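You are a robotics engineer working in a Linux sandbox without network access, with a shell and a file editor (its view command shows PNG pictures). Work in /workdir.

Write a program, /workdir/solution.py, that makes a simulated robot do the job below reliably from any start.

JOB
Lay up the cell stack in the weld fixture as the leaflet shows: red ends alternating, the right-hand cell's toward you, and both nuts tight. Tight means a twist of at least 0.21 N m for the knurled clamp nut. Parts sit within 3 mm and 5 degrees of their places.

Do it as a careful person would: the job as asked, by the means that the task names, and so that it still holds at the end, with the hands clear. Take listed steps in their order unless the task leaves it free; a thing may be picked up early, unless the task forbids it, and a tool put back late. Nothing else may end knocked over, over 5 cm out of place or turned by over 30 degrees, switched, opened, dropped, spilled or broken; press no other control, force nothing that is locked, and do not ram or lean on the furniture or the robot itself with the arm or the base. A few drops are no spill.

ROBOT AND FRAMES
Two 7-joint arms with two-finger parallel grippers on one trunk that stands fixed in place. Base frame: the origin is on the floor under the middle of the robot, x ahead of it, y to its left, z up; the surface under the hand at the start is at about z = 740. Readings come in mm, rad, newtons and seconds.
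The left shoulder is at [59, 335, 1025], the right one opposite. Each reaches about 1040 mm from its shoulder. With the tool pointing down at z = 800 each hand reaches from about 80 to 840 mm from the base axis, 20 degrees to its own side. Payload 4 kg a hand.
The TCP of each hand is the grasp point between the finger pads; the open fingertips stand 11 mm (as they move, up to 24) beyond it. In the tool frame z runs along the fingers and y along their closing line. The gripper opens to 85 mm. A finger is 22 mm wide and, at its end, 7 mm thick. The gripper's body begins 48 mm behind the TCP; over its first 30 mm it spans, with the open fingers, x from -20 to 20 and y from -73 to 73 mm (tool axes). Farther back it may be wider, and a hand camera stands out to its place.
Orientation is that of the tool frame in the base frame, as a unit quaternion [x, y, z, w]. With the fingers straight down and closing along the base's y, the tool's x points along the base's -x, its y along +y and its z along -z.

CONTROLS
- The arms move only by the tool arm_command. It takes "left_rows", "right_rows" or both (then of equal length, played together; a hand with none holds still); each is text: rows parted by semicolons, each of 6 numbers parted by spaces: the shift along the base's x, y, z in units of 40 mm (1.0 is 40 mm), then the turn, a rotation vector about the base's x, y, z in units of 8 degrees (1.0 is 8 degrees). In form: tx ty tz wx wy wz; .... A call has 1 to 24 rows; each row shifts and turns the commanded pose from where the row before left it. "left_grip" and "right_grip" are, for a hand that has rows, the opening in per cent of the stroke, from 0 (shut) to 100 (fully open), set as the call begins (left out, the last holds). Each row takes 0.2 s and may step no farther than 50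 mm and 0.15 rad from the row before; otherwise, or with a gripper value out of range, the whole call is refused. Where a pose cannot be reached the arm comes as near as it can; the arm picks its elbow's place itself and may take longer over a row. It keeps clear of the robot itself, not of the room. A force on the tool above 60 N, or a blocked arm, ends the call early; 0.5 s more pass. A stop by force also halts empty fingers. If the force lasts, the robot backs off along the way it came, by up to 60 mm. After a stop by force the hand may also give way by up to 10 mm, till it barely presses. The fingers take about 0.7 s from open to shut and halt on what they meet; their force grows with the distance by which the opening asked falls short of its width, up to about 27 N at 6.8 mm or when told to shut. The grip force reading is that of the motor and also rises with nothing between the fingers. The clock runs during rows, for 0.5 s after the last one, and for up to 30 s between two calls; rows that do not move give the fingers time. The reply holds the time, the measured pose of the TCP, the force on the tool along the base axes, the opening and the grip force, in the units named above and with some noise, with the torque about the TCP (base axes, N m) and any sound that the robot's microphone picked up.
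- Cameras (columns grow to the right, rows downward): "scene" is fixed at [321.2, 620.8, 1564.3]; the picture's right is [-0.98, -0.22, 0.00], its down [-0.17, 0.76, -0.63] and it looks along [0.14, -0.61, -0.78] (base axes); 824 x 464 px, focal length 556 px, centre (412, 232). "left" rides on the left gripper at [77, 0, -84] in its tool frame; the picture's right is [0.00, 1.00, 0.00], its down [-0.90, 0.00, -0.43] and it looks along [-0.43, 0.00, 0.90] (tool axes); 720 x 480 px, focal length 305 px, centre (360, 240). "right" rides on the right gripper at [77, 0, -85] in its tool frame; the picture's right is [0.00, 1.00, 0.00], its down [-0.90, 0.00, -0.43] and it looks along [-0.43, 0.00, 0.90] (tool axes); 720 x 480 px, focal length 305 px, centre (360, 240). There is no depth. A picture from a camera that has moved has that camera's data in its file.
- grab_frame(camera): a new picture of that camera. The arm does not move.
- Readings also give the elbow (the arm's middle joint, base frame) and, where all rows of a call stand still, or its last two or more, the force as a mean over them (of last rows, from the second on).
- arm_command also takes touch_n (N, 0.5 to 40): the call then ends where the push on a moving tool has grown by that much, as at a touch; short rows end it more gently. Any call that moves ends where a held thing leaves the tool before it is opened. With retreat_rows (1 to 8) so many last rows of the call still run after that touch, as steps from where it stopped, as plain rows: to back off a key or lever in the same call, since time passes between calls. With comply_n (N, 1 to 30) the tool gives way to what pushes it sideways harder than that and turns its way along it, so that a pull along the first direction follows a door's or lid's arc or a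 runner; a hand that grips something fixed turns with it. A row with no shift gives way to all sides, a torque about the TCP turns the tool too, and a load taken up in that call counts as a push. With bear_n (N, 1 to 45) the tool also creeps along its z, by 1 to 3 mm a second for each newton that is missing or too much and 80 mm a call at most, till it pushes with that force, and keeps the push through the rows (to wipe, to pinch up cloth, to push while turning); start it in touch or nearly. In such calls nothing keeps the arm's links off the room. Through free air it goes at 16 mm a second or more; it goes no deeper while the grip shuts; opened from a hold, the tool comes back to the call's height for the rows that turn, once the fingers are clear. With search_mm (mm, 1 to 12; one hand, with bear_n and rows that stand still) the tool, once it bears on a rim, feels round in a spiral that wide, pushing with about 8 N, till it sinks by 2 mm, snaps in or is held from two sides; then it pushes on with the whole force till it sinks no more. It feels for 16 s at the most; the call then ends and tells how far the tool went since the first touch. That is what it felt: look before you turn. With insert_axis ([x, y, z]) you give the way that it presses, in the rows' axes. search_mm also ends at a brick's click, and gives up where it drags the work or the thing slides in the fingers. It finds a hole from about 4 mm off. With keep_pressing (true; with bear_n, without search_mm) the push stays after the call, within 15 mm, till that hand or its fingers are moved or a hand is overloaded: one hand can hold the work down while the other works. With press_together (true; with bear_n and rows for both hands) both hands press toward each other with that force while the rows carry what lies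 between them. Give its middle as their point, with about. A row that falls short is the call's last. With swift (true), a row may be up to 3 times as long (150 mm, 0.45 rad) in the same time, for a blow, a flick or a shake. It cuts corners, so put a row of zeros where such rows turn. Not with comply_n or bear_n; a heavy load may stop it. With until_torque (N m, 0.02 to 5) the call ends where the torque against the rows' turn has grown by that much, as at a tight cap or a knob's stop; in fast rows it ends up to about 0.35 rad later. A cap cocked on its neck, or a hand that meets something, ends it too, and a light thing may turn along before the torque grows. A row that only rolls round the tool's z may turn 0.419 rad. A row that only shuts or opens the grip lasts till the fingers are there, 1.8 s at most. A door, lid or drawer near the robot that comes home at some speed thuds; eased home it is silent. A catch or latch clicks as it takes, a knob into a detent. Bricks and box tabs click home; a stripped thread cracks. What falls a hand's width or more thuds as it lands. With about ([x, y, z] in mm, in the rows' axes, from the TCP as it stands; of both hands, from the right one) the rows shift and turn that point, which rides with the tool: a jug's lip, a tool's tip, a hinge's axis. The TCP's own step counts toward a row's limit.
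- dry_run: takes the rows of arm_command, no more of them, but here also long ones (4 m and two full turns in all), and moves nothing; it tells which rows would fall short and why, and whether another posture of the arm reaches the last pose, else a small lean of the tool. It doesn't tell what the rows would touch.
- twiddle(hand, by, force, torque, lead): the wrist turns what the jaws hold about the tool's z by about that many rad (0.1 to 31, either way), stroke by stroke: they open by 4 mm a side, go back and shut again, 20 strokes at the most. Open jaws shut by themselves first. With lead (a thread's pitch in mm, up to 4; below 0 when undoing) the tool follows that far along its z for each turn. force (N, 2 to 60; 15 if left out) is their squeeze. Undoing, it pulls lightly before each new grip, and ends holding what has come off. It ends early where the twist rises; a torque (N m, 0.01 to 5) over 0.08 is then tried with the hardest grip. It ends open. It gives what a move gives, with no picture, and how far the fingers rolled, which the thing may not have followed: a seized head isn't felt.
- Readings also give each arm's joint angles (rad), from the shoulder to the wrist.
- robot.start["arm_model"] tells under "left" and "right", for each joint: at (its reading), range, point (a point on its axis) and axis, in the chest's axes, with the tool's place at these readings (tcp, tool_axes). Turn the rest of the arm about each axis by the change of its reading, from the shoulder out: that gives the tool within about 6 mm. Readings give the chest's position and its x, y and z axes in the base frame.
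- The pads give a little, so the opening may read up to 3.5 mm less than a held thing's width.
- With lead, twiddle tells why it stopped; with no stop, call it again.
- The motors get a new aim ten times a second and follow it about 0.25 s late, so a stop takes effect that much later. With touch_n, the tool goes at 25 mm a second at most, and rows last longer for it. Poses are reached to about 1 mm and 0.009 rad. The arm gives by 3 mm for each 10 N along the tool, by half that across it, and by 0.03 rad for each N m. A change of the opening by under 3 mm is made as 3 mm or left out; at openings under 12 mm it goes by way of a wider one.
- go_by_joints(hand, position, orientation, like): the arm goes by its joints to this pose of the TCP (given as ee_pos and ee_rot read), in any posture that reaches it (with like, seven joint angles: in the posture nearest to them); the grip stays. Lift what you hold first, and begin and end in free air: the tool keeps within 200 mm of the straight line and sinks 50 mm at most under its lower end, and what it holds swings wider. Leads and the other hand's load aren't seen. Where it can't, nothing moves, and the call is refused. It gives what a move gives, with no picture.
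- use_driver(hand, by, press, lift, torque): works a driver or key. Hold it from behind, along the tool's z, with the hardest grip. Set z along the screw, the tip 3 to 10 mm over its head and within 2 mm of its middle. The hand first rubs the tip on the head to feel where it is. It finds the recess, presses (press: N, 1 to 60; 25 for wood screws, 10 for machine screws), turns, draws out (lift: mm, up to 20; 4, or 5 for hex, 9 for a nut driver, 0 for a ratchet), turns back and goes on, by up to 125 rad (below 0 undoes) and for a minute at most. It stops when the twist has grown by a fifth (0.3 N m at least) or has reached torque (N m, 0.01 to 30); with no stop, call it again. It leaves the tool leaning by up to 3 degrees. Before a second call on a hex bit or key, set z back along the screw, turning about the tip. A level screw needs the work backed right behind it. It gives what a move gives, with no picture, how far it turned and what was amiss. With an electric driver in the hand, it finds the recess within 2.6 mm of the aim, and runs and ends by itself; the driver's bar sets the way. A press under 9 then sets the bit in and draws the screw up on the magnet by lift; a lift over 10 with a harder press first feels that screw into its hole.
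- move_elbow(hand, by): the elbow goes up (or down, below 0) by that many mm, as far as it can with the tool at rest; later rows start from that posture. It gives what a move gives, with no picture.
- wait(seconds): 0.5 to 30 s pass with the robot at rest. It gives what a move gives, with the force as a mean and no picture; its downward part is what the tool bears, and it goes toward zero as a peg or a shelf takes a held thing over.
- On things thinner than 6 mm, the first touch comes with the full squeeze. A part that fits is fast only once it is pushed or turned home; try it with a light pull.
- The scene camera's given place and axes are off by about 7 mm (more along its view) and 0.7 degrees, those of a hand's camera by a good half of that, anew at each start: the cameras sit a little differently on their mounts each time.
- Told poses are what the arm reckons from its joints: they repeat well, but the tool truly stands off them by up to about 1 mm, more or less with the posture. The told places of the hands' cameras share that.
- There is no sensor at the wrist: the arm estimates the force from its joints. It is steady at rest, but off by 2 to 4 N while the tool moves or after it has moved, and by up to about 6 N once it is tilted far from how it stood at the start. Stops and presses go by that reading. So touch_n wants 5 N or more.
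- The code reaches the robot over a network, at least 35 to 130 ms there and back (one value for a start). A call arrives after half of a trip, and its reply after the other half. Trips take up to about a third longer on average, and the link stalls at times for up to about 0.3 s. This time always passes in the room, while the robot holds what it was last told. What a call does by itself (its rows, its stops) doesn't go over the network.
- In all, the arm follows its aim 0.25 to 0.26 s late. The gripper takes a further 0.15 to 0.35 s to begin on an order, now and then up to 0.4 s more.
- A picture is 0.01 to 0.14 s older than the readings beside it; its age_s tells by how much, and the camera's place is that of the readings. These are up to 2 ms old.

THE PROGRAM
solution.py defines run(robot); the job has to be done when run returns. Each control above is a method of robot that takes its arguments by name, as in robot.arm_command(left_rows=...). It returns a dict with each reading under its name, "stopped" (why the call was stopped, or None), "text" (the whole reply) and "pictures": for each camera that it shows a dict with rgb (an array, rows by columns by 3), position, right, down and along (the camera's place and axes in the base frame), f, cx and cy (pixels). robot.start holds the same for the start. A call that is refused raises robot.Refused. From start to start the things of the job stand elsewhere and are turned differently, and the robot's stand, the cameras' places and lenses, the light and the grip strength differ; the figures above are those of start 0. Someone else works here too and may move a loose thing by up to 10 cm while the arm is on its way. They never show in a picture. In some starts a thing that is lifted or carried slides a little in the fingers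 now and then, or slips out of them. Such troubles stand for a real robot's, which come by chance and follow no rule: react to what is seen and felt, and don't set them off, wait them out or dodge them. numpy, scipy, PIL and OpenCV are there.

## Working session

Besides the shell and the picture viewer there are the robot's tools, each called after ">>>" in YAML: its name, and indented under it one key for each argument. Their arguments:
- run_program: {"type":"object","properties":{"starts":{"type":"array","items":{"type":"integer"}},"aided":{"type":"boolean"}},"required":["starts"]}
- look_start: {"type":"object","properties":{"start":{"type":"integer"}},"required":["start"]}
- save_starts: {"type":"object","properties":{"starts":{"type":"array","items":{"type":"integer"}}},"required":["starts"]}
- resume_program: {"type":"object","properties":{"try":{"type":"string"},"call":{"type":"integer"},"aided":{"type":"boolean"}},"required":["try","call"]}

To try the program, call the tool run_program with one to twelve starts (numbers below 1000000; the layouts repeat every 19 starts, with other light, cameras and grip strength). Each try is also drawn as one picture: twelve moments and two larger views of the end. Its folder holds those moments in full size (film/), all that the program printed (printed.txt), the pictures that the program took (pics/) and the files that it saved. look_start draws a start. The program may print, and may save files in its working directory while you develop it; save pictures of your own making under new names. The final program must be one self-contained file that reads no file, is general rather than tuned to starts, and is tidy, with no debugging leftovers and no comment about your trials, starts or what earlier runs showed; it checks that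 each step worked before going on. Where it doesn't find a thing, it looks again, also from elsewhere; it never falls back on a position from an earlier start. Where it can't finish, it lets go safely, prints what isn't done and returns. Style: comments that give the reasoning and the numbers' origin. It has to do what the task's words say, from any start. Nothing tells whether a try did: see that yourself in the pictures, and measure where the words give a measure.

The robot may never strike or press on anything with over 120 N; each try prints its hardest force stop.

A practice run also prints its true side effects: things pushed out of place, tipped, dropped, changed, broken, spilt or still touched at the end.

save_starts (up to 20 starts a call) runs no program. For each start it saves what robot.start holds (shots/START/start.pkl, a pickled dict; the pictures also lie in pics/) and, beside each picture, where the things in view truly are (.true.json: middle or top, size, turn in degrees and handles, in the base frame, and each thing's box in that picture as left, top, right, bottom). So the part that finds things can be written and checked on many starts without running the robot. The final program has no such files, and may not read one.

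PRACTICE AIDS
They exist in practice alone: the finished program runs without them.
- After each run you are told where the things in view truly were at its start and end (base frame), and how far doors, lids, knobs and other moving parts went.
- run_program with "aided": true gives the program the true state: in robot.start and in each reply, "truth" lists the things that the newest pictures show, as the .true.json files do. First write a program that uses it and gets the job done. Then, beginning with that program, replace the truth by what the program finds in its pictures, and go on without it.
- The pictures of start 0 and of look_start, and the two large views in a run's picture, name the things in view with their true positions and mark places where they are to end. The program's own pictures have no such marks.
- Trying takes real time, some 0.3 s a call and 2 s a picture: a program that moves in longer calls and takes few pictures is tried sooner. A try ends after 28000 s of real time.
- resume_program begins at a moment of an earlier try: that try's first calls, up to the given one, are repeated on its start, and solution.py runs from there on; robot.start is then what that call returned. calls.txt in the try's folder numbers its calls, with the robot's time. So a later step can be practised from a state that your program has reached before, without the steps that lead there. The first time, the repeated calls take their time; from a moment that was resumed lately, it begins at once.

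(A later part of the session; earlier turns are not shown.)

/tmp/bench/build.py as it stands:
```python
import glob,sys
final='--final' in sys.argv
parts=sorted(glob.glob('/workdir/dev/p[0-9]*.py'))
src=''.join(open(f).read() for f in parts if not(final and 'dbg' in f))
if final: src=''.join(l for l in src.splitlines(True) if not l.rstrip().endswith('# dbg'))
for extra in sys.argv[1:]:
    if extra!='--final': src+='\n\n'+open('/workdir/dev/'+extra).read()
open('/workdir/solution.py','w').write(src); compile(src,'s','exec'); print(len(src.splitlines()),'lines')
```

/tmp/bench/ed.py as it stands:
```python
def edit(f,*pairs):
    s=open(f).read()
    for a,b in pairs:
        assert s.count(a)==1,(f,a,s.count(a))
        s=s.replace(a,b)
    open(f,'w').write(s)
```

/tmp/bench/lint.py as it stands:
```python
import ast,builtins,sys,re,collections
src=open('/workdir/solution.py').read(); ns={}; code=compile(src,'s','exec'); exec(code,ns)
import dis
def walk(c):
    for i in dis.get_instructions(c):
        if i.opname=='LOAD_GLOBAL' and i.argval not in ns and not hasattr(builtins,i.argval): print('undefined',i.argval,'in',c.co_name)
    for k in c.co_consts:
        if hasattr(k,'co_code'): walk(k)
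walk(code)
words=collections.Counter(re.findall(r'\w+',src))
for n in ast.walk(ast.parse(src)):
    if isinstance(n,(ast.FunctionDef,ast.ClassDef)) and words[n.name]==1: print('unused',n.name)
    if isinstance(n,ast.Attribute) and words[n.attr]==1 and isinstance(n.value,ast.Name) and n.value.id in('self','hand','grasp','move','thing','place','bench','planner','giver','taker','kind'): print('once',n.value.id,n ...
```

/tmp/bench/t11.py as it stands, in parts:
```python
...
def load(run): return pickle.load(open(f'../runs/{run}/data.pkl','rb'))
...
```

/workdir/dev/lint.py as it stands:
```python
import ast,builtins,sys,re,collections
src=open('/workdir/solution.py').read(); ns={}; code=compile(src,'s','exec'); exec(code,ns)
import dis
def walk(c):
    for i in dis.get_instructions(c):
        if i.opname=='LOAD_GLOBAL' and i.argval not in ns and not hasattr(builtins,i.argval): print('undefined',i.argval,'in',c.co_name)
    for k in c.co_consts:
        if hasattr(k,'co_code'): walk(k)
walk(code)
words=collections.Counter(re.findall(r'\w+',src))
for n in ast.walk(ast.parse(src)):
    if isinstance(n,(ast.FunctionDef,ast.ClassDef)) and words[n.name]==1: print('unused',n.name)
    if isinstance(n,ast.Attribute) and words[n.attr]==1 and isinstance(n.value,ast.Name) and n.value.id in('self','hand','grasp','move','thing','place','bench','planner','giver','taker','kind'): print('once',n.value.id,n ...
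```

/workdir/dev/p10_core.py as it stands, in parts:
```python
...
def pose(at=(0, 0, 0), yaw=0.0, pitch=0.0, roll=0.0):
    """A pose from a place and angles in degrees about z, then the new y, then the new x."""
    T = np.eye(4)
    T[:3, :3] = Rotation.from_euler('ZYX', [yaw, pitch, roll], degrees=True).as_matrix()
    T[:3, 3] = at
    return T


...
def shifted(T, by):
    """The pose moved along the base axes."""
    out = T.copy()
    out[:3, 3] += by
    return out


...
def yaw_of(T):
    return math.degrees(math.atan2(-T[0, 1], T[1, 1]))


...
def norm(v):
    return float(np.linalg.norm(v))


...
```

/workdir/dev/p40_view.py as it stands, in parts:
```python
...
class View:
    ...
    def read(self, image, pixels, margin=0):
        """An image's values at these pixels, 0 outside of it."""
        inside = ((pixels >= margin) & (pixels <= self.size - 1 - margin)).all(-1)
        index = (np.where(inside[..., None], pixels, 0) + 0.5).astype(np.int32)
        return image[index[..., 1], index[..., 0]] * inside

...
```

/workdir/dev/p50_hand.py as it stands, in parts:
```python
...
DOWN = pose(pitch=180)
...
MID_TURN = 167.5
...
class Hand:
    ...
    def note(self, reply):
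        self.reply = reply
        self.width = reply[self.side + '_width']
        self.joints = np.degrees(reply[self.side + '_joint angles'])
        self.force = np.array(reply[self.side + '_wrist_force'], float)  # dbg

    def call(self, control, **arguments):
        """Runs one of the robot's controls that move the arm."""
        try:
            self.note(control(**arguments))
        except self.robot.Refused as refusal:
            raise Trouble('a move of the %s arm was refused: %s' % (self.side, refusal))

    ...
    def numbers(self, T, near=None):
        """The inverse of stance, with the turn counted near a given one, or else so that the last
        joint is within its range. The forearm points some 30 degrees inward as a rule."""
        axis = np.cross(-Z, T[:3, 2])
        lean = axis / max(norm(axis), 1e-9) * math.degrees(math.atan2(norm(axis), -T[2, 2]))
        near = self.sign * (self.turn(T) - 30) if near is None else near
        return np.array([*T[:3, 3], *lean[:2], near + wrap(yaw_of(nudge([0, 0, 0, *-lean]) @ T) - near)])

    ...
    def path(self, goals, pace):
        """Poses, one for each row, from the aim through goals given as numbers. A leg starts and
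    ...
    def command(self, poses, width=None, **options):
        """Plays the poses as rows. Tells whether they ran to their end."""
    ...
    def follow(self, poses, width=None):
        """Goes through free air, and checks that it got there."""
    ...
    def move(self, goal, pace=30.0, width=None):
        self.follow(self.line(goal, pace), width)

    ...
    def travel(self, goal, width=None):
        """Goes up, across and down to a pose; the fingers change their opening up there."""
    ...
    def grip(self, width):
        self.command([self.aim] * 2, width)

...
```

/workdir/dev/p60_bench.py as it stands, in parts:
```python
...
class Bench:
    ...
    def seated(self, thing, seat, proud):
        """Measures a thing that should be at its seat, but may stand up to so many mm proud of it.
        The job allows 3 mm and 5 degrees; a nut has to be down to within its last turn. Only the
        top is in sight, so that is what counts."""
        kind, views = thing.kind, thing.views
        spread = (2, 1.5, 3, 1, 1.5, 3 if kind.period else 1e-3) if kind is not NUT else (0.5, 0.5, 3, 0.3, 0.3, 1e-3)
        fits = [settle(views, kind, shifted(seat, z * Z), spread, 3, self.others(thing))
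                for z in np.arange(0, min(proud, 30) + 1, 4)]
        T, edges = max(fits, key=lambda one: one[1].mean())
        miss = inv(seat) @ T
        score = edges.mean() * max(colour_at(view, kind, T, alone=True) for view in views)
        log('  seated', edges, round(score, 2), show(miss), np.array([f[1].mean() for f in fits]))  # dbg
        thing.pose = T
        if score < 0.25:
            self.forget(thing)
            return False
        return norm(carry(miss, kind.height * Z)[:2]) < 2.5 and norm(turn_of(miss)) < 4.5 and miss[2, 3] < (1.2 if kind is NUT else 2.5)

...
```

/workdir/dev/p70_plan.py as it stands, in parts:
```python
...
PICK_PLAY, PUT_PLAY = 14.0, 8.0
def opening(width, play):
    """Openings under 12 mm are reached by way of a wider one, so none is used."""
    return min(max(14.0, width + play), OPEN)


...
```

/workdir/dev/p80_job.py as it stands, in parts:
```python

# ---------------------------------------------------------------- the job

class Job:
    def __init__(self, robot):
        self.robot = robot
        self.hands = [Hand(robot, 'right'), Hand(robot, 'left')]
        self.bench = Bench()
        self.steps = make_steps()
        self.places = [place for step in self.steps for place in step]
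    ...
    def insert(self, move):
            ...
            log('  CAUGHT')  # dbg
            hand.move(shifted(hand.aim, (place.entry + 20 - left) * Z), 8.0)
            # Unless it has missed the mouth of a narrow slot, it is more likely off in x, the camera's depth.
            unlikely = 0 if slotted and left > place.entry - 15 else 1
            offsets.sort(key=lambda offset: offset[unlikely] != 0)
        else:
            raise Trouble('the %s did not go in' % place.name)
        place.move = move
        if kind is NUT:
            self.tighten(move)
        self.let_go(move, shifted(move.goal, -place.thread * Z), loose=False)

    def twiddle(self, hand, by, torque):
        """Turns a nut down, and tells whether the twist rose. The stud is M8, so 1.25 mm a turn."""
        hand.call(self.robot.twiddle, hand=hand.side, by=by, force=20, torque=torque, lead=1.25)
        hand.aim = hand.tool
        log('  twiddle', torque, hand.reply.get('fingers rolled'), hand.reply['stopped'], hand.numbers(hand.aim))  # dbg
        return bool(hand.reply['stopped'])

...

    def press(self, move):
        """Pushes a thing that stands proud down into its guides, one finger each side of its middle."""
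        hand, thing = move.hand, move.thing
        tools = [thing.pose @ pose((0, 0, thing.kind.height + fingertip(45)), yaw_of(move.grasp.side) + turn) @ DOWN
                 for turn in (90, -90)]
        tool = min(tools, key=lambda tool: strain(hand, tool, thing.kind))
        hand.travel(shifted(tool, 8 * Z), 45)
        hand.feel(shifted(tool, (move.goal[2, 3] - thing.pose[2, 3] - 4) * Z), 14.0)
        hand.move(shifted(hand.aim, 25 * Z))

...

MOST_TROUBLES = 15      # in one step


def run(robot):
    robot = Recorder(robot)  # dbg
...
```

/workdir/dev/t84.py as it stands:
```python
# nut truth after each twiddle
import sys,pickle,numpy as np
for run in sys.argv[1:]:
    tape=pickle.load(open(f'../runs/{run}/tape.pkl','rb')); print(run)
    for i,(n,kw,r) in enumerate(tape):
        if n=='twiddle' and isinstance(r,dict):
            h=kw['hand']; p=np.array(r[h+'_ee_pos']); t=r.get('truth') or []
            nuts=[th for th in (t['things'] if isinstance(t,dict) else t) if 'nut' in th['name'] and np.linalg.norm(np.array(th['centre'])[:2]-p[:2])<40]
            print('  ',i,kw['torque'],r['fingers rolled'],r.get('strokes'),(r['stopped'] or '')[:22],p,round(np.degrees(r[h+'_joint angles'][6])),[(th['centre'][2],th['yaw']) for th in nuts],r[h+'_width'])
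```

```bash
cd /workdir; tail -60 solution.py
```

```text
import numpy as np
def run(robot):
    def nut(r):
        t=[x for x in r.get('truth') or [] if 'nut' in x['name'] and abs(x['centre'][1]-r['right_ee_pos'][1])<30]
        return (t[0]['centre'][2],t[0]['yaw']) if t else None
    def turn(deg,step=8,**kw):
        n=int(np.ceil(abs(deg)/step)); return robot.arm_command(right_rows=';'.join(['0 0 0 0 0 %f'%(deg/n/8)]*n),**kw)
    def grip(w): return robot.arm_command(right_rows='0 0 0 0 0 0',right_grip=w)
    def j7(r): return np.degrees(r['right_joint angles'][6])
    def home(r):
        d=(np.array([597.0,-18.8,883.5])-r['right_ee_pos'])/40
        r=robot.arm_command(right_rows='%f %f %f 0 0 0;0 0 0 0 0 0'%tuple(d)); return turn(40-j7(r),20)
    robot.grab_frame(camera='right')
    r=robot.twiddle(hand='right',by=9.6,force=20,torque=0.3,lead=1.25); r=home(r); robot.grab_frame(camera='right')
    grip(0); r=turn(-60,6); print('free',nut(r)); r=home(grip(52))
    for tq in (0.06,0.1,0.14,0.18,0.22,0.26,0.3,0.34):
        for k in range(2):
            a=grip(0); r=turn(-36,1.5,until_torque=tq); print('until',tq,'rolled %.0f'%(j7(a)-j7(r)),bool(r['stopped']),nut(r),'dT %.2f'%(r['right_ft_torque'][2]-a['right_ft_torque'][2])); r=home(grip(52))
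    for step in (4,4,10,10,23,23,23,4):
        grip(0); r=turn(-90,step); print('step',step,nut(r),r['right_ee_pos']); r=home(grip(52))
    a=grip(0)
    for i in range(12):
        r=robot.arm_command(right_rows='0 0 0.025 0 0 0;0 0 0.025 0 0 0'); print('pull',2*i+2,round(r['right_ee_pos'][2]-a['right_ee_pos'][2],1),round(r['right_wrist_force'][2]-a['right_wrist_force'][2],1),r['right_width'],r['stopped'])
        if r['stopped']: break
    grip(52)
```

```bash
cd /workdir/runs; cat 043_start139/printed.txt | cut -c1-170 | head -60; echo ------; cat 044_start139/printed.txt | cut -c1-170 | head -60; cd ../dev; python3 t84.py 042_start139 042_start128 042_start111 | cut -c1-170
```

```text
9.599 None (862.0, 74.0)
open j7 26.3 Tz 0.09 sd 0.01 (862.0, 74.0) 44.4 0.0 883.7
shut j7 26.2 Tz 0.07 sd 0.01 (862.0, 75.0) 29.2 19.6 883.7
20 j7 8.3 Tz 0.08 sd 0.02 (862.0, 56.0) 29.2 19.9 883.7
40 j7 -9.7 Tz 0.11 sd 0.01 (862.0, 36.0) 29.2 19.6 883.6
45 j7 -13.8 Tz 0.03 sd 0.00 (862.0, 32.0) 29.2 19.5 883.5
50 j7 -18.3 Tz -0.05 sd 0.01 (862.0, 27.0) 29.2 19.4 883.5
55 j7 -22.7 Tz -0.14 sd 0.01 (862.0, 22.0) 29.2 20.0 883.5
60 j7 -27.2 Tz -0.13 sd 0.02 (862.0, 17.0) 29.2 19.7 883.5
65 j7 -31.7 Tz -0.09 sd 0.02 (862.0, 12.0) 29.2 19.6 883.5
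70 j7 -36.4 Tz 0.00 sd 0.02 (862.0, 7.0) 29.2 20.3 883.5
75 j7 -40.7 Tz -0.01 sd 0.03 (862.0, 3.0) 29.2 20.0 883.4
80 j7 -45.0 Tz 0.05 sd 0.02 (862.0, -2.0) 29.2 20.5 883.4
85 j7 -49.6 Tz 0.19 sd 0.01 (862.0, -6.0) 28.8 19.3 883.4
90 j7 -54.0 Tz 0.18 sd 0.01 (862.0, -10.0) 29.2 19.9 883.4
95 j7 -58.4 Tz 0.23 sd 0.05 (862.0, -14.0) 29.2 19.7 883.3
100 j7 -62.8 Tz 0.21 sd 0.04 (862.0, -16.0) 29.5 19.8 883.3
105 j7 -67.2 Tz 0.30 sd 0.05 (862.0, -16.0) 30.0 19.5 883.3
110 j7 -71.8 Tz 0.16 sd 0.03 (862.0, -16.0) 30.0 19.6 883.3
115 j7 -76.2 Tz 0.12 sd 0.02 (862.0, -16.0) 30.0 20.4 883.3
120 j7 -80.9 Tz -0.09 sd 0.01 (862.0, -16.0) 29.5 19.3 883.3
opened j7 -80.9 Tz -0.10 sd 0.00 (862.0, -16.0) 43.9 0.0 883.3
open on j7 -89.9 Tz -0.08 sd 0.01 (862.0, -16.0) 43.9 0.1 883.7
open j7 8.8 Tz 0.10 sd 0.01 (862.0, -16.0) 43.9 0.1 884.0
shut j7 8.8 Tz 0.09 sd 0.03 (862.0, -16.0) 30.0 19.6 884.1
4 j7 5.2 Tz 0.14 sd 0.03 (862.0, -16.0) 30.0 19.8 884.0
8 j7 1.9 Tz 0.16 sd 0.03 (862.0, -16.0) 29.5 19.5 884.0
12 j7 -2.3 Tz 0.15 sd 0.01 (862.0, -16.0) 29.2 19.8 884.0
16 j7 -5.5 Tz 0.23 sd 0.02 (862.0, -17.0) 28.8 19.7 884.0
20 j7 -9.0 Tz 0.17 sd 0.03 (862.0, -17.0) 29.2 19.6 884.0
24 j7 -12.5 Tz 0.22 sd 0.02 (862.0, -18.0) 29.5 20.0 884.0
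28 j7 -16.3 Tz 0.22 sd 0.02 (862.0, -18.0) 30.0 19.7 883.9
32 j7 -19.6 Tz 0.29 sd 0.02 (862.0, -18.0) 30.0 19.9 883.9
opened j7 -20.0 Tz 0.17 sd 0.01 (862.0, -18.0) 44.4 0.0 883.8
0.21 0.035 the twist at the wrist rose to the torque asked for (862.0, -18.0)
0.21 0.0 the twist at the wrist rose to the torque asked for (862.0, -18.0)
0.25 0.017 the twist at the wrist rose to the torque asked for (862.0, -19.0)
0.25 0.035 the twist at the wrist rose to the torque asked for (862.0, -19.0)
0.3 0.995 None (862.0, -19.0)
0.45 0.995 None (862.0, -20.0)
------
free (862.0, 14.0)
until 0.06 rolled 1 True (862.0, 13.0) dT -0.05
until 0.06 rolled 9 True (862.0, 6.0) dT -0.11
until 0.1 rolled 1 True (862.0, 5.0) dT -0.08
until 0.1 rolled 1 True (862.0, 5.0) dT 0.06
until 0.14 rolled 1 True (862.0, 3.0) dT 0.00
until 0.14 rolled 1 True (862.0, 3.0) dT -0.11
until 0.18 rolled 32 True (862.0, -8.0) dT -0.18
until 0.18 rolled 1 True (862.0, -8.0) dT -0.11
until 0.22 rolled 6 True (862.0, -11.0) dT -0.20
until 0.22 rolled 4 True (862.0, -10.0) dT -0.04
until 0.26 rolled 5 True (862.0, -11.0) dT 0.00
until 0.26 rolled 4 True (862.0, -11.0) dT -0.13
until 0.3 rolled 5 True (862.0, -11.0) dT -0.04
until 0.3 rolled 6 True (862.0, -12.0) dT -0.13
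until 0.34 rolled 10 True (862.0, -13.0) dT 0.07
until 0.34 rolled 5 True (862.0, -13.0) dT 0.07
step 4 (862.0, -15.0) [597.2, -18.6, 883.5]
step 4 (862.0, -16.0) [596.9, -18.6, 883.1]
step 10 (862.0, -16.0) [596.8, -18.4, 883.4]
step 10 (862.0, -17.0) [596.6, -18.5, 883.4]
step 23 (862.0, -19.0) [596.5, -18.6, 882.7]
step 23 (862.0, -20.0) [597.1, -18.2, 883.0]
step 23 (862.0, -21.0) [596.6, -18.1, 882.5]
step 4 (862.0, -22.0) [597.0, -18.4, 882.8]
pull 2 0.0 -5.3 30.0 None
pull 4 0.1 -10.6 30.0 None
pull 6 0.1 -14.4 30.0 None
pull 8 1.6 -15.5 30.0 None
pull 10 3.4 -15.6 30.0 None
pull 12 5.8 -15.1 30.0 None
pull 14 15.5 -0.5 0.0 stopped in row 2 (right hand): the held thing left the tool; the commanded pose is now the measured one
042_start139
   388 0.3 15.533 6  [596.8 -18.8 884.7] -161 [(866.0, -95.0)] 44.4
   390 0.3 12.566 5  [597.4 -18.5 882. ] -158 [(864.0, -95.0)] 44.4
   392 0.3 10.996 6 the twist at the wrist [596.6 -18.8 882.5] -30 [(862.0, -16.0)] 44.4
   394 0.3 0.035 2 the twist at the wrist [596.2 -18.4 884.4] -34 [(862.0, -16.0)] 44.9
   396 0.45 1.501 2  [596.9 -17.9 884.2] -110 [(862.0, -17.0)] 44.4
   423 0.3 16.232 6  [ 597.3 -210.8  887.9] -168 [] 44.4
   425 0.3 15.708 6  [ 597.2 -210.8  881. ] -168 [] 44.4
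   427 0.3 4.852 4 the twist at the wrist [ 597.3 -211.1  884. ] -102 [] 44.4
   429 0.3 0.017 2 the twist at the wrist [ 597.1 -210.7  884.4] -108 [] 44.4
   431 0.45 1.501 2  [ 597.3 -210.5  884.9] -130 [] 44.4
   446 0.3 8.779 8  [ 597.2 -210.2  884.5] -71 [] 44.4
   448 0.3 4.102 8 the twist at the wrist [ 597.3 -210.7  885.3] -146 [] 44.9
   450 0.3 0.506 2 the twist at the wrist [ 596.6 -210.8  884.7] -18 [] 44.9
   452 0.45 1.501 2  [ 597.9 -208.9  884.9] -94 [] 44.4
042_start128
   450 0.3 16.057 6  [547.2  31.2 887.5] -162 [] 44.7
   452 0.3 12.566 5  [547.2  31.  881.5] -161 [] 44.1
   454 0.3 10.559 6 the twist at the wrist [547.4  31.3 882.9] -20 [] 44.4
   456 0.3 0.035 2 the twist at the wrist [546.4  30.8 884.3] -24 [] 44.7
   458 0.45 1.501 2  [547.3  30.6 884.1] -100 [] 44.4
   487 0.3 16.755 6  [ 546.7 -160.9  887.2] -173 [(866.0, 135.0)] 44.4
   489 0.3 12.566 5  [ 547.2 -161.1  883.5] -172 [(864.0, 136.0)] 44.4
   491 0.3 7.278 5 the twist at the wrist [ 547.3 -161.2  883.5] -68 [(862.0, 48.0)] 44.4
   493 0.3 0.035 2 the twist at the wrist [ 547.5 -161.7  884.6] -76 [(862.0, 38.0)] 44.4
   495 0.45 1.501 2  [ 547.2 -160.9  884.5] -149 [(862.0, 30.0)] 44.1
   506 0.3 6.213 9  [ 547.2 -160.7  884.4] 25 [(862.0, 25.0)] 45.6
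   508 0.3 6.056 9  [ 547.  -161.   884.6] 16 [(862.0, 22.0)] 44.4
   510 0.3 8.029 9  [ 545.3 -160.2  884.7] -175 [(862.0, 19.0)] 44.4
   512 0.3 0.035 2 the twist at the wrist [ 547.  -160.7  883.6] -17 [(862.0, 19.0)] 44.4
   514 0.3 10.123 6 the grip shut on nothi [ 537.7 -135.5  877.8] 92 [(862.0, 16.0)] 0.0
042_start111
   344 0.3 16.232 6  [546.5  30.2 888.8] -170 [(866.0, -134.0)] 44.0
   346 0.3 12.392 5  [547.2  30.5 882.5] -161 [(864.0, -125.0)] 44.0
   348 0.3 10.542 6 the twist at the wrist [547.2  30.9 882. ] -10 [(862.0, -14.0)] 44.0
   350 0.3 0.017 2 the twist at the wrist [546.6  30.4 884.7] -10 [(862.0, -15.0)] 44.0
   352 0.45 0.017 2 the twist at the wrist [546.4  30.5 884.7] -17 [(862.0, -24.0)] 44.0
   383 0.3 15.708 6  [ 547.7 -161.3  888.8] -172 [] 44.8
   385 0.3 12.566 5  [ 547.3 -161.4  882.3] -172 [] 44.4
   387 0.3 8.063 5 the twist at the wrist [ 547.1 -161.3  882.1] -111 [] 45.2
   389 0.3 0.035 2 the twist at the wrist [ 547.3 -160.9  885. ] -114 [] 44.0
   391 0.45 0.297 2 the twist at the wrist [ 547.4 -161.1  884. ] -133 [] 44.0
```

```bash
cd /workdir/dev; grep -n "thread" p70*.py | head; cat > t85.py <<'E'
import sys,pickle,glob,os,numpy as np
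for d in sorted(glob.glob('../runs/0[34]*'))[-34:]:
    if not os.path.exists(d+'/tape.pkl'): continue
    try: tape=pickle.load(open(d+'/tape.pkl','rb'))
    except Exception as e: continue
    seq=[];last=-99;F=0
    for i,(n,kw,r) in enumerate(tape):
        if isinstance(r,dict):
            F=max(F,r.get('right_finger_force',0),r.get('left_finger_force',0))
        if n=='twiddle' and isinstance(r,dict):
            if i-last>4: seq.append('|')
            last=i
            seq.append('%.0f%s%s'%(r['fingers rolled'],'*' if r['stopped'] else '','h' if kw['torque']>.4 else ''))
    if seq: print(d[8:],'F%.0f'%F,' '.join(seq))
    del tape
E
python3 t85.py
```

```text
6:    """Where a thing belongs. entry: how far it slides down its guides; thread: how far it is
9:    def __init__(self, name, kind, at, entry, yaw=0, thread=0.0):
10:        self.name, self.kind, self.pose, self.entry, self.thread = name, kind, pose(at, yaw), entry, thread
21:        return (norm(carry(miss, self.kind.height * Z)[:2]) < 4 and -3 < miss[2, 3] < self.entry + self.thread
39:    nuts = [Place(side + ' nut', NUT, (0, a * STUD_Y, NUT_Z), 3, thread=STUD_TOP - 3 - NUT_Z) for side, a in sides]
249:    for T in place.seats(shifted(fixture, place.thread * Z)):
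030_start47 F42 | 15 13 12* 0* 0*h | 16 13 7* 0* 0*h
032_start46 F43 | 15 16 8* 0* 0*h | 16 13 8* 0* 1*h
033_start48 F46 | 15 13 11* 0* 0*h | 16 13 9* 0* 0*h
033_start50 F21 | 16 12 13 9 10 4* 13 7 2h | 17 12 8* 0* 2h
033_start51 F31 | 16 13 11* 0* 2h | 17 16 3* 0* 2h
033_start52 F32 | 16 16 7* 0* 0*h
033_start53 F29 | 16 16 7* 0* 2h
036_start54 F27 | 16 16 7* 0* 2h | 16 13 8* 1* 2h
036_start55 F32 | 17 13 10* 0* 2h | 17 13 7* 0* 0*h
036_start57 F25 | 15 13 11* 0* 2h | 17 13 8* 0* 2h
036_start58 F25 | 16 16 8* 0* 2h | 16 16 4* 0* 2h
036_start59 F34 | 15 13 11* 0* 2h | 15 13 12* 0* 2h
040_start60 F43 | 16 16 7* 0* 0*h | 16 13 8* 0* 2h
040_start61 F35 | 16 16 7* 0* 2h | 17 13 8* 0* 0*h
040_start62 F26 | 15 16 8* 0* 2h | 17 13 7* 0* 2h
040_start63 F40 | 15 13 11* 0* 0*h | 16 13 8* 0* 0*h | 0* 0* 1*h
040_start64 F22 | 15 13 12* 3* 2h | 16 13 8* 0* 2h
040_start66 F25 | 16 13 11* 0* 2h | 16 16 4* 0* 2h
042_start103 F27 | 15 16 9* 0* 2h | 16 13 8* 1* 2h | 0* 0* 2h
042_start111 F44 | 16 12 11* 0* 0*h | 16 13 8* 0* 0*h
042_start128 F24 | 16 13 11* 0* 2h | 17 13 7* 0* 2h | 6 6 8 0* 10*
042_start130 F45 | 16 12 11* 0* 0*h | 16 13 8* 0* 0*h
042_start131 F46 | 16 16 8* 0* 0*h | 17 13 7* 0* 2h
042_start139 F21 | 16 13 11* 0* 2h | 16 16 5* 0* 2h | 9 4* 1* 2h
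```

```bash
cd /workdir/runs; for d in 036_* 040_* 042_*; do echo -n "$d: "; awk '/twiddle/{f=1} f&&/seated/{print; f=0}' $d/log.txt | cut -c1-110 | tr '\n' ';'; echo; done | sed 's/  */ /g' | cut -c1-330; grep -n "^STUD_Y\|^NUT_Z\|STUD_TOP *=\|NUT_Z *[,=]\|PICK_PLAY *[,=]" ../dev/p*.py; grep -n "^def opening" -A5 ../dev/p*.py
```

```text
036_start54: [689 1429s] seated [0.66 0.73] 0.7 (0.36 0.04 0.85 | -0.00 0.04 -0.00) [0.69 0.69 0.69 0.7 ];[726 1687s] seated [0.75 0.72] 0.73 (-0.66 -0.46 0.23 | -0.02 0.04 -0.00) [0.73 0.73 0.73 0.73];
036_start55: [574 1262s] seated [0.76 0.75] 0.75 (-0.01 0.07 0.53 | -0.01 -0.03 0.00) [0.75 0.75 0.75 0.75];[792 1899s] seated [0.73 0.74] 0.74 (0.07 -0.12 1.15 | -0.01 0.01 -0.00) [0.73 0.73 0.73 0.73];
036_start56: 
036_start57: [565 1242s] seated [0.68 0.69] 0.68 (-0.32 -0.35 0.82 | -0.02 0.02 -0.00) [0.68 0.68 0.68 0.68];[602 1498s] seated [0.71 0.69] 0.7 (0.49 -0.01 0.09 | 0.00 0.00 0.00) [0.7 0.7 0.7 0.69];
036_start58: [563 1228s] seated [0.7 0.67] 0.68 (0.17 -0.13 0.07 | 0.01 0.01 0.00) [0.68 0.68 0.68 0.68];[642 1625s] seated [0.74 0.72] 0.73 (-0.02 0.32 0.86 | -0.01 -0.01 0.00) [0.73 0.73 0.73 0.73];
036_start59: [668 1491s] seated [0.73 0.74] 0.73 (-0.15 -0.24 0.24 | -0.01 -0.00 0.00) [0.73 0.73 0.73 0.73];[709 1767s] seated [0.75 0.76] 0.76 (0.34 -0.36 0.02 | -0.02 -0.02 0.00) [0.75 0.75 0.75 0.75];
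040_start60: [839 2412s] seated [0.72 0.71] 0.72 (-0.00 0.00 0.18 | -0.00 -0.01 0.00) [0.72 0.71 0.71 0.71];[899 2707s] seated [0.7 0.73] 0.71 (0.12 0.45 1.12 | 0.03 0.01 0.00) [0.71 0.71 0.71 0.71];
040_start61: [589 1255s] seated [0.73 0.7 ] 0.72 (0.11 -0.02 0.42 | 0.00 -0.01 -0.00) [0.71 0.72 0.71 0.71];[625 1494s] seated [0.73 0.71] 0.72 (-0.21 -0.10 0.83 | 0.02 0.00 0.00) [0.72 0.72 0.72 0.71];
040_start62: [371 842s] seated [0.74 0.72] 0.73 (0.39 0.36 0.39 | -0.01 -0.01 0.00) [0.73 0.73 0.73 0.72];[408 1095s] seated [0.71 0.7 ] 0.71 (0.54 0.16 0.67 | 0.01 0.01 0.00) [0.71 0.71 0.7 0.7 ];
040_start63: [353 808s] seated [0.71 0.71] 0.71 (-0.04 0.11 0.31 | -0.01 0.00 -0.00) [0.71 0.71 0.71 0.71];[392 1062s] seated [0.73 0.74] 0.74 (-0.12 0.12 1.32 | -0.01 -0.00 0.00) [0.73 0.73 0.73 0.73];[404 1122s] seated [0.69 0.72] 0.71 (-0.07 -0.01 0.87 | -0.02 -0.00 0.00) [0.71 0.71 0.71 0.7 ];
040_start64: [504 1139s] seated [0.7 0.74] 0.72 (-0.09 -0.64 1.01 | -0.01 -0.01 0.00) [0.72 0.72 0.72 0.72];[571 1437s] seated [0.7 0.69] 0.7 (-0.03 0.13 0.98 | 0.01 -0.01 -0.00) [0.7 0.7 0.7 0.69];
040_start66: [462 1108s] seated [0.75 0.77] 0.76 (0.16 -0.02 0.19 | 0.02 -0.01 -0.00) [0.76 0.76 0.75 0.75];[518 1389s] seated [0.74 0.72] 0.73 (0.30 0.07 0.88 | -0.00 -0.00 0.00) [0.73 0.73 0.73 0.73];
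042_start103: [431 948s] seated [0.65 0.67] 0.66 (-0.07 0.18 0.88 | -0.02 -0.01 0.00) [0.66 0.66 0.66 0.65];[470 1204s] seated [0.72 0.73] 0.72 (-0.06 -0.10 1.29 | -0.01 -0.01 0.00) [0.72 0.72 0.72 0.72];[482 1250s] seated [0.65 0.72] 0.69 (0.04 0.01 1.19 | -0.01 -0.02 0.00) [0.68 0.68 0.69 0.69];
042_start111: [359 788s] seated [0.74 0.75] 0.75 (0.27 -0.04 0.14 | -0.00 0.02 -0.00) [0.75 0.74 0.74 0.74];[398 1034s] seated [0.75 0.72] 0.66 (0.50 0.12 0.96 | 0.01 0.01 0.00) [0.73 0.73 0.73 0.72];
042_start128: [465 1001s] seated [0.72 0.71] 0.72 (0.03 0.10 0.87 | -0.01 0.02 -0.00) [0.72 0.71 0.71 0.71];[503 1245s] seated [0.68 0.68] 0.68 (-0.06 -0.09 1.52 | -0.02 -0.01 0.00) [0.68 0.68 0.68 0.68];[519 1540s] seated [0.56 0.7 ] 0.63 (0.06 -0.29 0.60 | -0.05 0.01 -0.00) [0.63 0.63 0.63 0.23];
042_start130: [354 803s] seated [0.66 0.67] 0.66 (-0.02 0.13 0.72 | 0.02 -0.01 -0.00) [0.66 0.66 0.66 0.65];[391 1052s] seated [0.64 0.64] 0.64 (-0.17 -0.24 0.91 | -0.01 -0.01 0.00) [0.64 0.64 0.63 0.63];
042_start131: [565 1261s] seated [0.69 0.7 ] 0.68 (-0.31 0.27 0.16 | -0.01 0.00 -0.00) [0.69 0.69 0.69 0.69];[602 1519s] seated [0.7 0.73] 0.71 (0.01 -0.12 0.21 | -0.03 -0.02 0.00) [0.71 0.71 0.71 0.71];
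042_start139: [403 873s] seated [0.75 0.76] 0.75 (0.63 -0.09 0.53 | -0.02 0.02 -0.00) [0.75 0.75 0.75 0.15];[439 1120s] seated [0.74 0.75] 0.74 (0.56 -0.06 1.07 | -0.01 0.01 -0.00) [0.74 0.74 0.74 0.74];[457 1290s] seated [0.74 0.76] 0.75 (0.46 -0.08 0.62 | -0.02 0.03 -0.00) [0.75 0.75 0.75 0.75];
../dev/p30_kinds.py:49:STUD_Y = 96.0
../dev/p30_kinds.py:51:FLOOR, COMB_TOP, STUD_TOP = 14.0, 62.0, 128.0
../dev/p70_plan.py:25:CARRIER_Z, TERMINAL_Z, NUT_Z = FLOOR + 91, FLOOR + 94.8, FLOOR + 99.5
../dev/p70_plan.py:49:PICK_PLAY, PUT_PLAY = 14.0, 8.0
../dev/p70_plan.py:52:def opening(width, play):
../dev/p70_plan.py-53-    """Openings under 12 mm are reached by way of a wider one, so none is used."""
../dev/p70_plan.py-54-    return min(max(14.0, width + play), OPEN)
../dev/p70_plan.py-55-
../dev/p70_plan.py-56-
../dev/p70_plan.py-57-class Grasp:
```

```bash
cd /workdir/dev; sed -n 20,48p p70_plan.py; cat > /tmp/e.py <<'E'
from ed import edit
edit('p70_plan.py', ("FLOOR + 94.8, FLOOR + 99.5", "FLOOR + 94.8, FLOOR + 100"))
edit('p60_bench.py', ("miss[2, 3] < (1.2 if kind is NUT else 2.5)", "miss[2, 3] < (1.5 if kind is NUT else 2.5)"))
edit('p50_hand.py', ("""        self.joints = np.degrees(reply[self.side + '_joint angles'])
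""", """        self.squeeze = reply[self.side + '_finger_force']
        self.joints = np.degrees(reply[self.side + '_joint angles'])
"""))
s=open('p80_job.py').read()
a=s.index("    def twiddle(self, hand, by, torque):"); b=s.index("    def press(self, move):")
s=s[:a]+'''    def twiddle(self, move, by, torque):
        """Turns a nut down, and tells by how many rad, and whether the twist rose. The open fingers
        then go back onto the stud's axis, 2.5 mm high for the turns of the next call."""
        hand = move.hand
        hand.call(self.robot.twiddle, hand=hand.side, by=by, force=20, torque=torque, lead=PITCH)
        hand.aim = hand.tool
        rolled, rose = hand.reply.get('fingers rolled', 0), 'twist' in (hand.reply['stopped'] or '')
        log('  twiddle', torque, rolled, hand.reply['stopped'], hand.numbers(hand.aim))  # dbg
        tight = shifted(move.goal @ move.grasp.pose, -move.place.thread * Z)
        level = pose(tight[:3, 3] + 2.5 * Z, yaw_of(hand.aim)) @ DOWN
        if hand.width < move.grasp.width or norm((level - hand.aim)[:2, 3]) > 5:
            hand.travel(level, opening(move.grasp.width, PICK_PLAY))
        else:
            hand.follow([hand.aim, level, level])
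        return rolled, rose

    def tighten(self, move, proud):
        """Spins down a nut that stands so many mm proud, till it stops twice running at 0.3 N m. As
        the wrist's reading of a twist can be 0.2 N m off, it then gets a last turn up to 0.45 N m."""
        move.hand.load = None
        to_go, stops = 2 * math.pi * proud / PITCH, []
        while to_go > 1 and len(stops) < 8 and stops[-2:] != [True, True]:
            rolled, rose = self.twiddle(move, min(to_go, 31), 0.3)
            to_go -= rolled
            stops.append(rose)
        if not self.twiddle(move, 1.5, 0.45)[1]:
            self.wring(move)

    def wring(self, move):
        """The pads slip on a nut at 0.011 N m for each N of grip, so under 32 N with little to spare.
        But each quick stroke in which they slip still takes it on by a degree or so, or 0.01 N m."""
        hand = move.hand
        first, last = (np.r_[hand.aim[:3, 3], 0, 0, hand.sign * (MID_TURN - 30) + turn] for turn in (45, -45))
        for _ in range(10):
            hand.follow(hand.path([first], ROLL_PACE))
            hand.grip(0)
            weak = hand.squeeze < 32
            if weak:
                hand.command(hand.path([last], ROLL_PACE))
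            log('  wrung', hand.squeeze, hand.joints[6], hand.reply['stopped'], hand.force)  # dbg
            stopped = hand.reply['stopped']
            hand.grip(opening(move.grasp.width, PICK_PLAY))
            if stopped or not weak:
                return

'''+s[b:]
s=s.replace("""        if kind is NUT:
            self.tighten(move)
""","""        if kind is NUT:
            self.tighten(move, place.thread - 2)    # it drops by 2 mm before the thread takes
""")
s=s.replace("""                self.tighten(move)
            else:""","""                self.tighten(move, thing.pose[2, 3] - move.goal[2, 3] + place.thread)
            else:""")
s=s.replace("""# ---------------------------------------------------------------- the job

class Job:""","""# ---------------------------------------------------------------- the job

PITCH = 1.25            # of the M8 studs
ROLL_PACE = 115.0       # rows of 23 degrees, about the most for a roll round the tool's z
MOST_TROUBLES = 15      # in one step


class Job:""")
s=s.replace("""MOST_TROUBLES = 15      # in one step


def run(robot):""","""def run(robot):""")
open('p80_job.py','w').write(s)
E
PYTHONPATH=. python3 /tmp/e.py; python3 build.py; python3 lint.py; grep -n "def held_pose" -A45 p60_bench.py
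```

```text
        miss = min((inv(T) @ thing.pose for T in self.seats(fixture)), key=lambda miss: norm(turn_of(miss)))
        return (norm(carry(miss, self.kind.height * Z)[:2]) < 4 and -3 < miss[2, 3] < self.entry + self.thread
                and (norm(turn_of(miss)) if self.kind.period else tilt_of(miss)) < 6)


CARRIER_Z, TERMINAL_Z, NUT_Z = FLOOR + 91, FLOOR + 94.8, FLOOR + 99.5


def make_steps():
    """The leaflet's steps 2 to 6. The robot stands on the fixture's -x side, so the right-hand
    cell is the one at -y, and its red end is toward the robot at a turn of 180 degrees."""
    sides = (('left', 1), ('right', -1))
    sheets = [Place('middle separator', SEPARATOR, (0, 0, FLOOR), COMB_TOP - FLOOR)]
    sheets += [Place(side + ' separator', SEPARATOR, (0, a * PITCH, FLOOR), COMB_TOP - FLOOR) for side, a in sides]
    sheets += [Place(side + ' plate', PLATE, (0, a * PLATE_Y, FLOOR), COMB_TOP - FLOOR) for side, a in sides]
    # The cells that have to be turned round go first, while the separators can still give way.
    cells = [Place('cell %d from the right' % (n + 1), CELL, (0, (n - 1.5) * PITCH, FLOOR), PLATE.height, 180 * (1 - n % 2))
             for n in (2, 0, 1, 3)]
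    carrier = [Place('carrier', CARRIER, (0, 0, CARRIER_Z), STUD_TOP - CARRIER_Z)]
    nuts = [Place(side + ' nut', NUT, (0, a * STUD_Y, NUT_Z), 3, thread=STUD_TOP - 3 - NUT_Z) for side, a in sides]
    bars = [Place('far %s bridge' % side, BRIDGE, (TERMINAL_X, a * PITCH, TERMINAL_Z), 5) for side, a in sides]
    bars += [Place('near bridge', BRIDGE, (-TERMINAL_X, 0, TERMINAL_Z), 5),
             Place('black lug', BLACK_LUG, (-TERMINAL_X, 1.5 * PITCH, TERMINAL_Z), 5),
             Place('red lug', RED_LUG, (-TERMINAL_X, -1.5 * PITCH, TERMINAL_Z), 5)]
    return sheets, cells, carrier, nuts, bars


# ---------------------------------------------------------------- ways to hold a thing

2705 lines
unused run
unused restore
unused __getattr__
73:def held_pose(view, kind, T, frame):
74-    """The pose of a thing between the fingers, which was at T unless it has slid. The pads leave
75-    it free to shift and to pitch in the x-z plane of `frame`, and a round thing to turn."""
76-    turn = 3 if kind in LUGS else 0.3
77-    about = T @ frame
78-    kept = settle([view], kind, T, (0.7, 0.3, 0.7, 0.2, 0.4, turn), 1.2, (), about)[0]
79-    fits = [(edge_match(view, kind, kept) + 0.08, kept)]
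80-
81-    def slide(z, pitch, spread, reach, per_mm):
82-        start = about @ pose((0, 0, z), pitch=pitch)
83-        slid = settle([view], kind, start @ inv(frame), spread, reach, (), start)[0]
84-        change = inv(about) @ slid @ frame
85-        cost = per_mm * (norm(change[:3, 3]) + 2 * norm(turn_of(change)))
86-        fits.append((edge_match(view, kind, slid) - cost - (change[2, 3] > 0.5), slid))
87-
88-    for z in (-2, -5, -8):
89-        slide(z, 0, (0.7, 0.3, 3, 0.2, 1, turn), 3, 0.005)
90-    # A right fit meets half of the edges or more. If none does, the thing has swung far.
91-    if max(score for score, _ in fits) < 0.35:
92-        fits.append((0.28, max(fits, key=lambda one: one[0])[1]))       # what the best of many wrong fits stays under
93-        for z, pitch in itertools.product((-2, -9, -16), range(-28, 29, 7)):
94-            slide(z, pitch, (3, 0.3, 4, 0.2, 4, turn), 5, 0.002)
95-    log('  held', ['%.2f' % s for s, _ in fits], show(inv(about) @ max(fits[1:], key=lambda one: one[0])[1] @ frame))  # dbg
96-    return max(fits, key=lambda one: one[0])[1]
97-
98-
99-def side_pose(view, kind, T, frame, fingers):
100-    """The same from a picture of the thing's side, in which it is found however far it has slid."""
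101-    fits = []
102-    for x, z, pitch in sorted(itertools.product((0, -12, 12), (0, -10, 10), range(-30, 31, 10)), key=norm):
103-        start = T @ frame @ pose((x, 0, z), pitch=pitch)
104-        slid, (edges,) = settle([view], kind, start @ inv(frame), (6, 1, 6, 0.3, 6, 0.3), 8, fingers, start)
105-        fits.append((edges, slid))
106-        if edges > 0.5:
107-            break
108-    log('  side', ' '.join('%.2f' % s for s, _ in fits))  # dbg
109-    edges, slid = max(fits, key=lambda one: one[0])
110-    # From so far off it is only good to 2 mm, so less than that is no news.
111-    change = inv(T @ frame) @ slid @ frame
112-    return slid if edges > 0.3 and max(norm(change[:3, 3]), norm(turn_of(change))) > 3 else T
113-
114-
115-def sightings(view, kind, others):
116-    """Things of a kind in one picture, as (score, pose). True ones score 0.55 to 0.8 where they
117-    are seen well, look-alikes up to 0.4."""
118-    # Between two turns that are tried, the farthest patch moves by about 6 mm.
```

```bash
cd /workdir/dev; cat > /tmp/e.py <<'E'
s=open('p80_job.py').read()
s=s.replace("PITCH = 1.25            # of the M8 studs","LEAD = 1.25             # mm a turn, on the M8 studs").replace("lead=PITCH","lead=LEAD").replace("proud / PITCH","proud / LEAD")
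open('p80_job.py','w').write(s)
E
python3 /tmp/e.py; grep -n "PITCH\|LEAD" p80_job.py; python3 build.py; python3 lint.py; grep -n "lug" ../runs/042_start111/log.txt | cut -c1-120; sed -n '/def gauge/,/def let_go/p' p80_job.py; cat replay.py | head -60
```

```text
5:LEAD = 1.25             # mm a turn, on the M8 studs
396:        hand.call(self.robot.twiddle, hand=hand.side, by=by, force=20, torque=torque, lead=LEAD)
412:        to_go, stops = 2 * math.pi * proud / LEAD, []
2705 lines
unused run
unused restore
unused __getattr__
21:[36 66s]   new red pole lug (354.53 -154.06 741.01 | -0.02 -0.03 12.96) 0.74
22:[36 66s]   new black pole lug (706.11 -76.22 739.83 | -0.04 -0.04 110.26) 0.68
310:[492 1154s] black lug   right cost 4.2 place side [ 0  0 22  0  0 90] w 16 depth 14.7 lean -6 (706.11 -76.22 739.83 
327:[518 1188s] red lug   right cost 2.6 place side [ 0  0 22  0  0  0] w 16 depth 14.7 lean 0 (354.53 -154.06 741.01 | 
443:[597 1263s] TROUBLE the red lug did not go in
448:[606 1276s] red lug   right cost 2.8 place side [  0   0  22   0   0 -60] w 16 depth 14.7 lean 0 (354.23 -154.39 741
    def gauge(self, move, view):
        """Measures how the thing sits in the fingers."""
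        hand, thing = move.hand, move.thing
        T = held_pose(view, thing.kind, thing.pose, move.grasp.frame)
        log('  in hand', show(inv(thing.pose @ move.grasp.frame) @ T @ move.grasp.frame), 'w', hand.width)  # dbg
        note('gauge', move, view, out=T)  # dbg
        thing.pose, hand.hold = T, inv(T) @ view.tool

    def witness(self, move):
        """Has the other hand look at a held sheet or cell from the side. Its own camera sees it
        end on, and can hardly tell how far along it is held."""
        hand, other, thing = move.hand, self.other(move.hand), move.thing
        hand.travel(hand.aloft(move.goal @ hand.hold))
        hand.picture()
        with contextlib.suppress(Trouble):
            other.travel(other.overlooking(thing.middle, 140, 270 * other.sign, 48), OPEN)
        view = other.picture()
        self.park(other)
        T = side_pose(view, thing.kind, thing.pose, move.grasp.frame, [(make_fingers(hand.width), hand.tool)])
        log('  witness', show(inv(thing.pose @ move.grasp.frame) @ T @ move.grasp.frame), 'TRUTH', true_near(view.truth, thing.kind, T))  # dbg
        note('witness', move, view, out=T)  # dbg
        hand.hold = move.grasp.squared(inv(T) @ hand.tool)

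    def sight(self, move):
        """Takes a picture, and from it measures both the thing and its goal, so that the
        camera's and the arm's errors drop out. The busbars go by the carrier's windows."""
        view = move.hand.picture()
        # Close over the comb, a sheet's foot can't be told from the slot behind it.
        if move.thing.kind not in SHEETS:
            self.gauge(move, view)
        anchor = self.bench.of(CARRIER)[0] if move.thing.kind in BUSBARS else self.fixture
        T, (edges,) = settle([view], anchor.kind, anchor.pose, (1, 1, 1, 0.1, 0.1, 0.2), 2, self.bench.others(anchor),
                             pose(carry(anchor.pose, (0, 0, 60 * (anchor.kind is FIXTURE)))))
        seen = T @ inv(self.fixture.pose @ pose((0, 0, CARRIER_Z * (anchor.kind is CARRIER)))) @ move.goal
        log('  anchor', round(edges, 2), show(inv(move.goal) @ seen), 'miss', show(inv(seen) @ move.thing.pose))  # dbg
        return seen

    def let_go(self, move, T, loose=True):
# replays a recorded try offline with the program that ran it, and keeps the inputs of every fit
from lib import *
import lib,sys,io,contextlib
from PIL import Image
class End(BaseException): pass
class Replay:
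    class Refused(Exception): pass
    def __init__(s,run,stop=None):
        s.dir=f'{HERE}/../runs/{run}'; s.tape=pickle.load(open(s.dir+'/tape.pkl','rb')); s.i=0; s.stop=stop
        s.files=sorted((f for f in glob.glob(s.dir+'/pics/*.png') if not os.path.basename(f).startswith('000')),key=lambda f:int(os.path.basename(f).split('_')[0])); s.k=0
        s.start=s.tape[0][2]
        for c,p in s.start['pictures'].items(): p['file']=f'{s.dir}/pics/000_{c}.png'; p['rgb']=rgb(p['file'])
    def __getattr__(s,name):
        def call(**kw):
            s.i+=1
            if s.i>=len(s.tape) or (s.stop and s.i>s.stop): raise End()
            n,k,r=s.tape[s.i]
            if n!=name: print('DIVERGED at',s.i,n,name,file=sys.stderr); raise End()
            if isinstance(r,str): raise s.Refused(r)
            r=dict(r)
            if r.get('pictures'):
                r['pictures']={c:dict(p,rgb=rgb(s.files[s.k]),file=s.files[s.k]) for c,p in r['pictures'].items()}; s.k+=1
            return r
        return call
def rgb(f): return np.array(Image.open(f).convert('RGB'))
KINDS={k.name:k for k in (*PARTS,*RACKS,FIXTURE,LEAFLET)}
def replay(run,stop=None,current=False,quiet=True):
    ns={}; exec(compile(open(f'{HERE}/../solution.py' if current else f'{HERE}/../runs/{run}/solution.py').read(),'sol','exec'),ns); fits=[]
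    V=ns['View']; i0,c0,s0=V.__init__,V.correct,ns['settle']
    def init(s,p,w,e): s.raw=({k:v for k,v in p.items() if k!='rgb'},w); i0(s,p,w,e)
    def corr(s,e): s.err=np.array(e); c0(s,e)
    def settle(views,kind,T,spread,reach,others=(),about=None,**kw):
        out=s0(views,kind,T,spread,reach,others,about,**kw); by=sys._getframe(1).f_code.co_name
        if by=='best_fit': by=sys._getframe(2).f_code.co_name; by=sys._getframe(3).f_code.co_name if by=='refit' else by
        if by not in('<genexpr>','sightings'): fits.append(dict(call=ns['CALLS'][0],by=by,views=[(*v.raw,v.err) for v in views],kind=kind.name,T=T,out=out[0],score=out[1],others=[(k.name,P) for k,P in others],about=about,spread=spread,reach=reach))
        return out
    V.__init__,V.correct,ns['settle']=init,corr,settle
    job=ns['Job'](ns['Recorder'](Replay(run,stop)))
    with contextlib.redirect_stdout(io.StringIO() if quiet else sys.stdout):
        try: job.do()
        except End: pass
        except ns['Trouble'] as t: print('Trouble',t)
    return job,fits,ns
def fits(run):
    f=f'{HERE}/../runs/{run}/fits.pkl'
    if not os.path.exists(f): pickle.dump(replay(run)[1],open(f,'wb'))
    F=pickle.load(open(f,'rb'))
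    for f in F: f['run']=run; f['kind']=KINDS.get(f['kind']); f['others']=[(KINDS[k],P) for k,P in f['others'] if k in KINDS]
    return F
def files(run): return sorted((f for f in glob.glob(f'{HERE}/../runs/{run}/pics/*.png') if not os.path.basename(f).startswith('000')),key=lambda f:int(os.path.basename(f).split('_')[0]))
def view_of(run,p,w,e): return View(dict(p,rgb=rgb(p['file'] if 'n' not in p else files(run)[p['n']-1])),w,e)
def views(f): return [view_of(f['run'],*v) for v in f['views']]
def notes(run):
    N=pickle.load(open(f'{HERE}/../runs/{run}/notes.pkl','rb'))
    for n in N: n['run']=run; n['kind']=KINDS[n['kind']]
    return N
def grid(ims,cols,scale=1):
    im=vs(*[hs(*ims[i:i+cols]) for i in range(0,len(ims),cols)])
    return cv2.resize(im,None,fx=scale,fy=scale,interpolation=cv2.INTER_AREA) if scale!=1 else im
def all_views(run):
```

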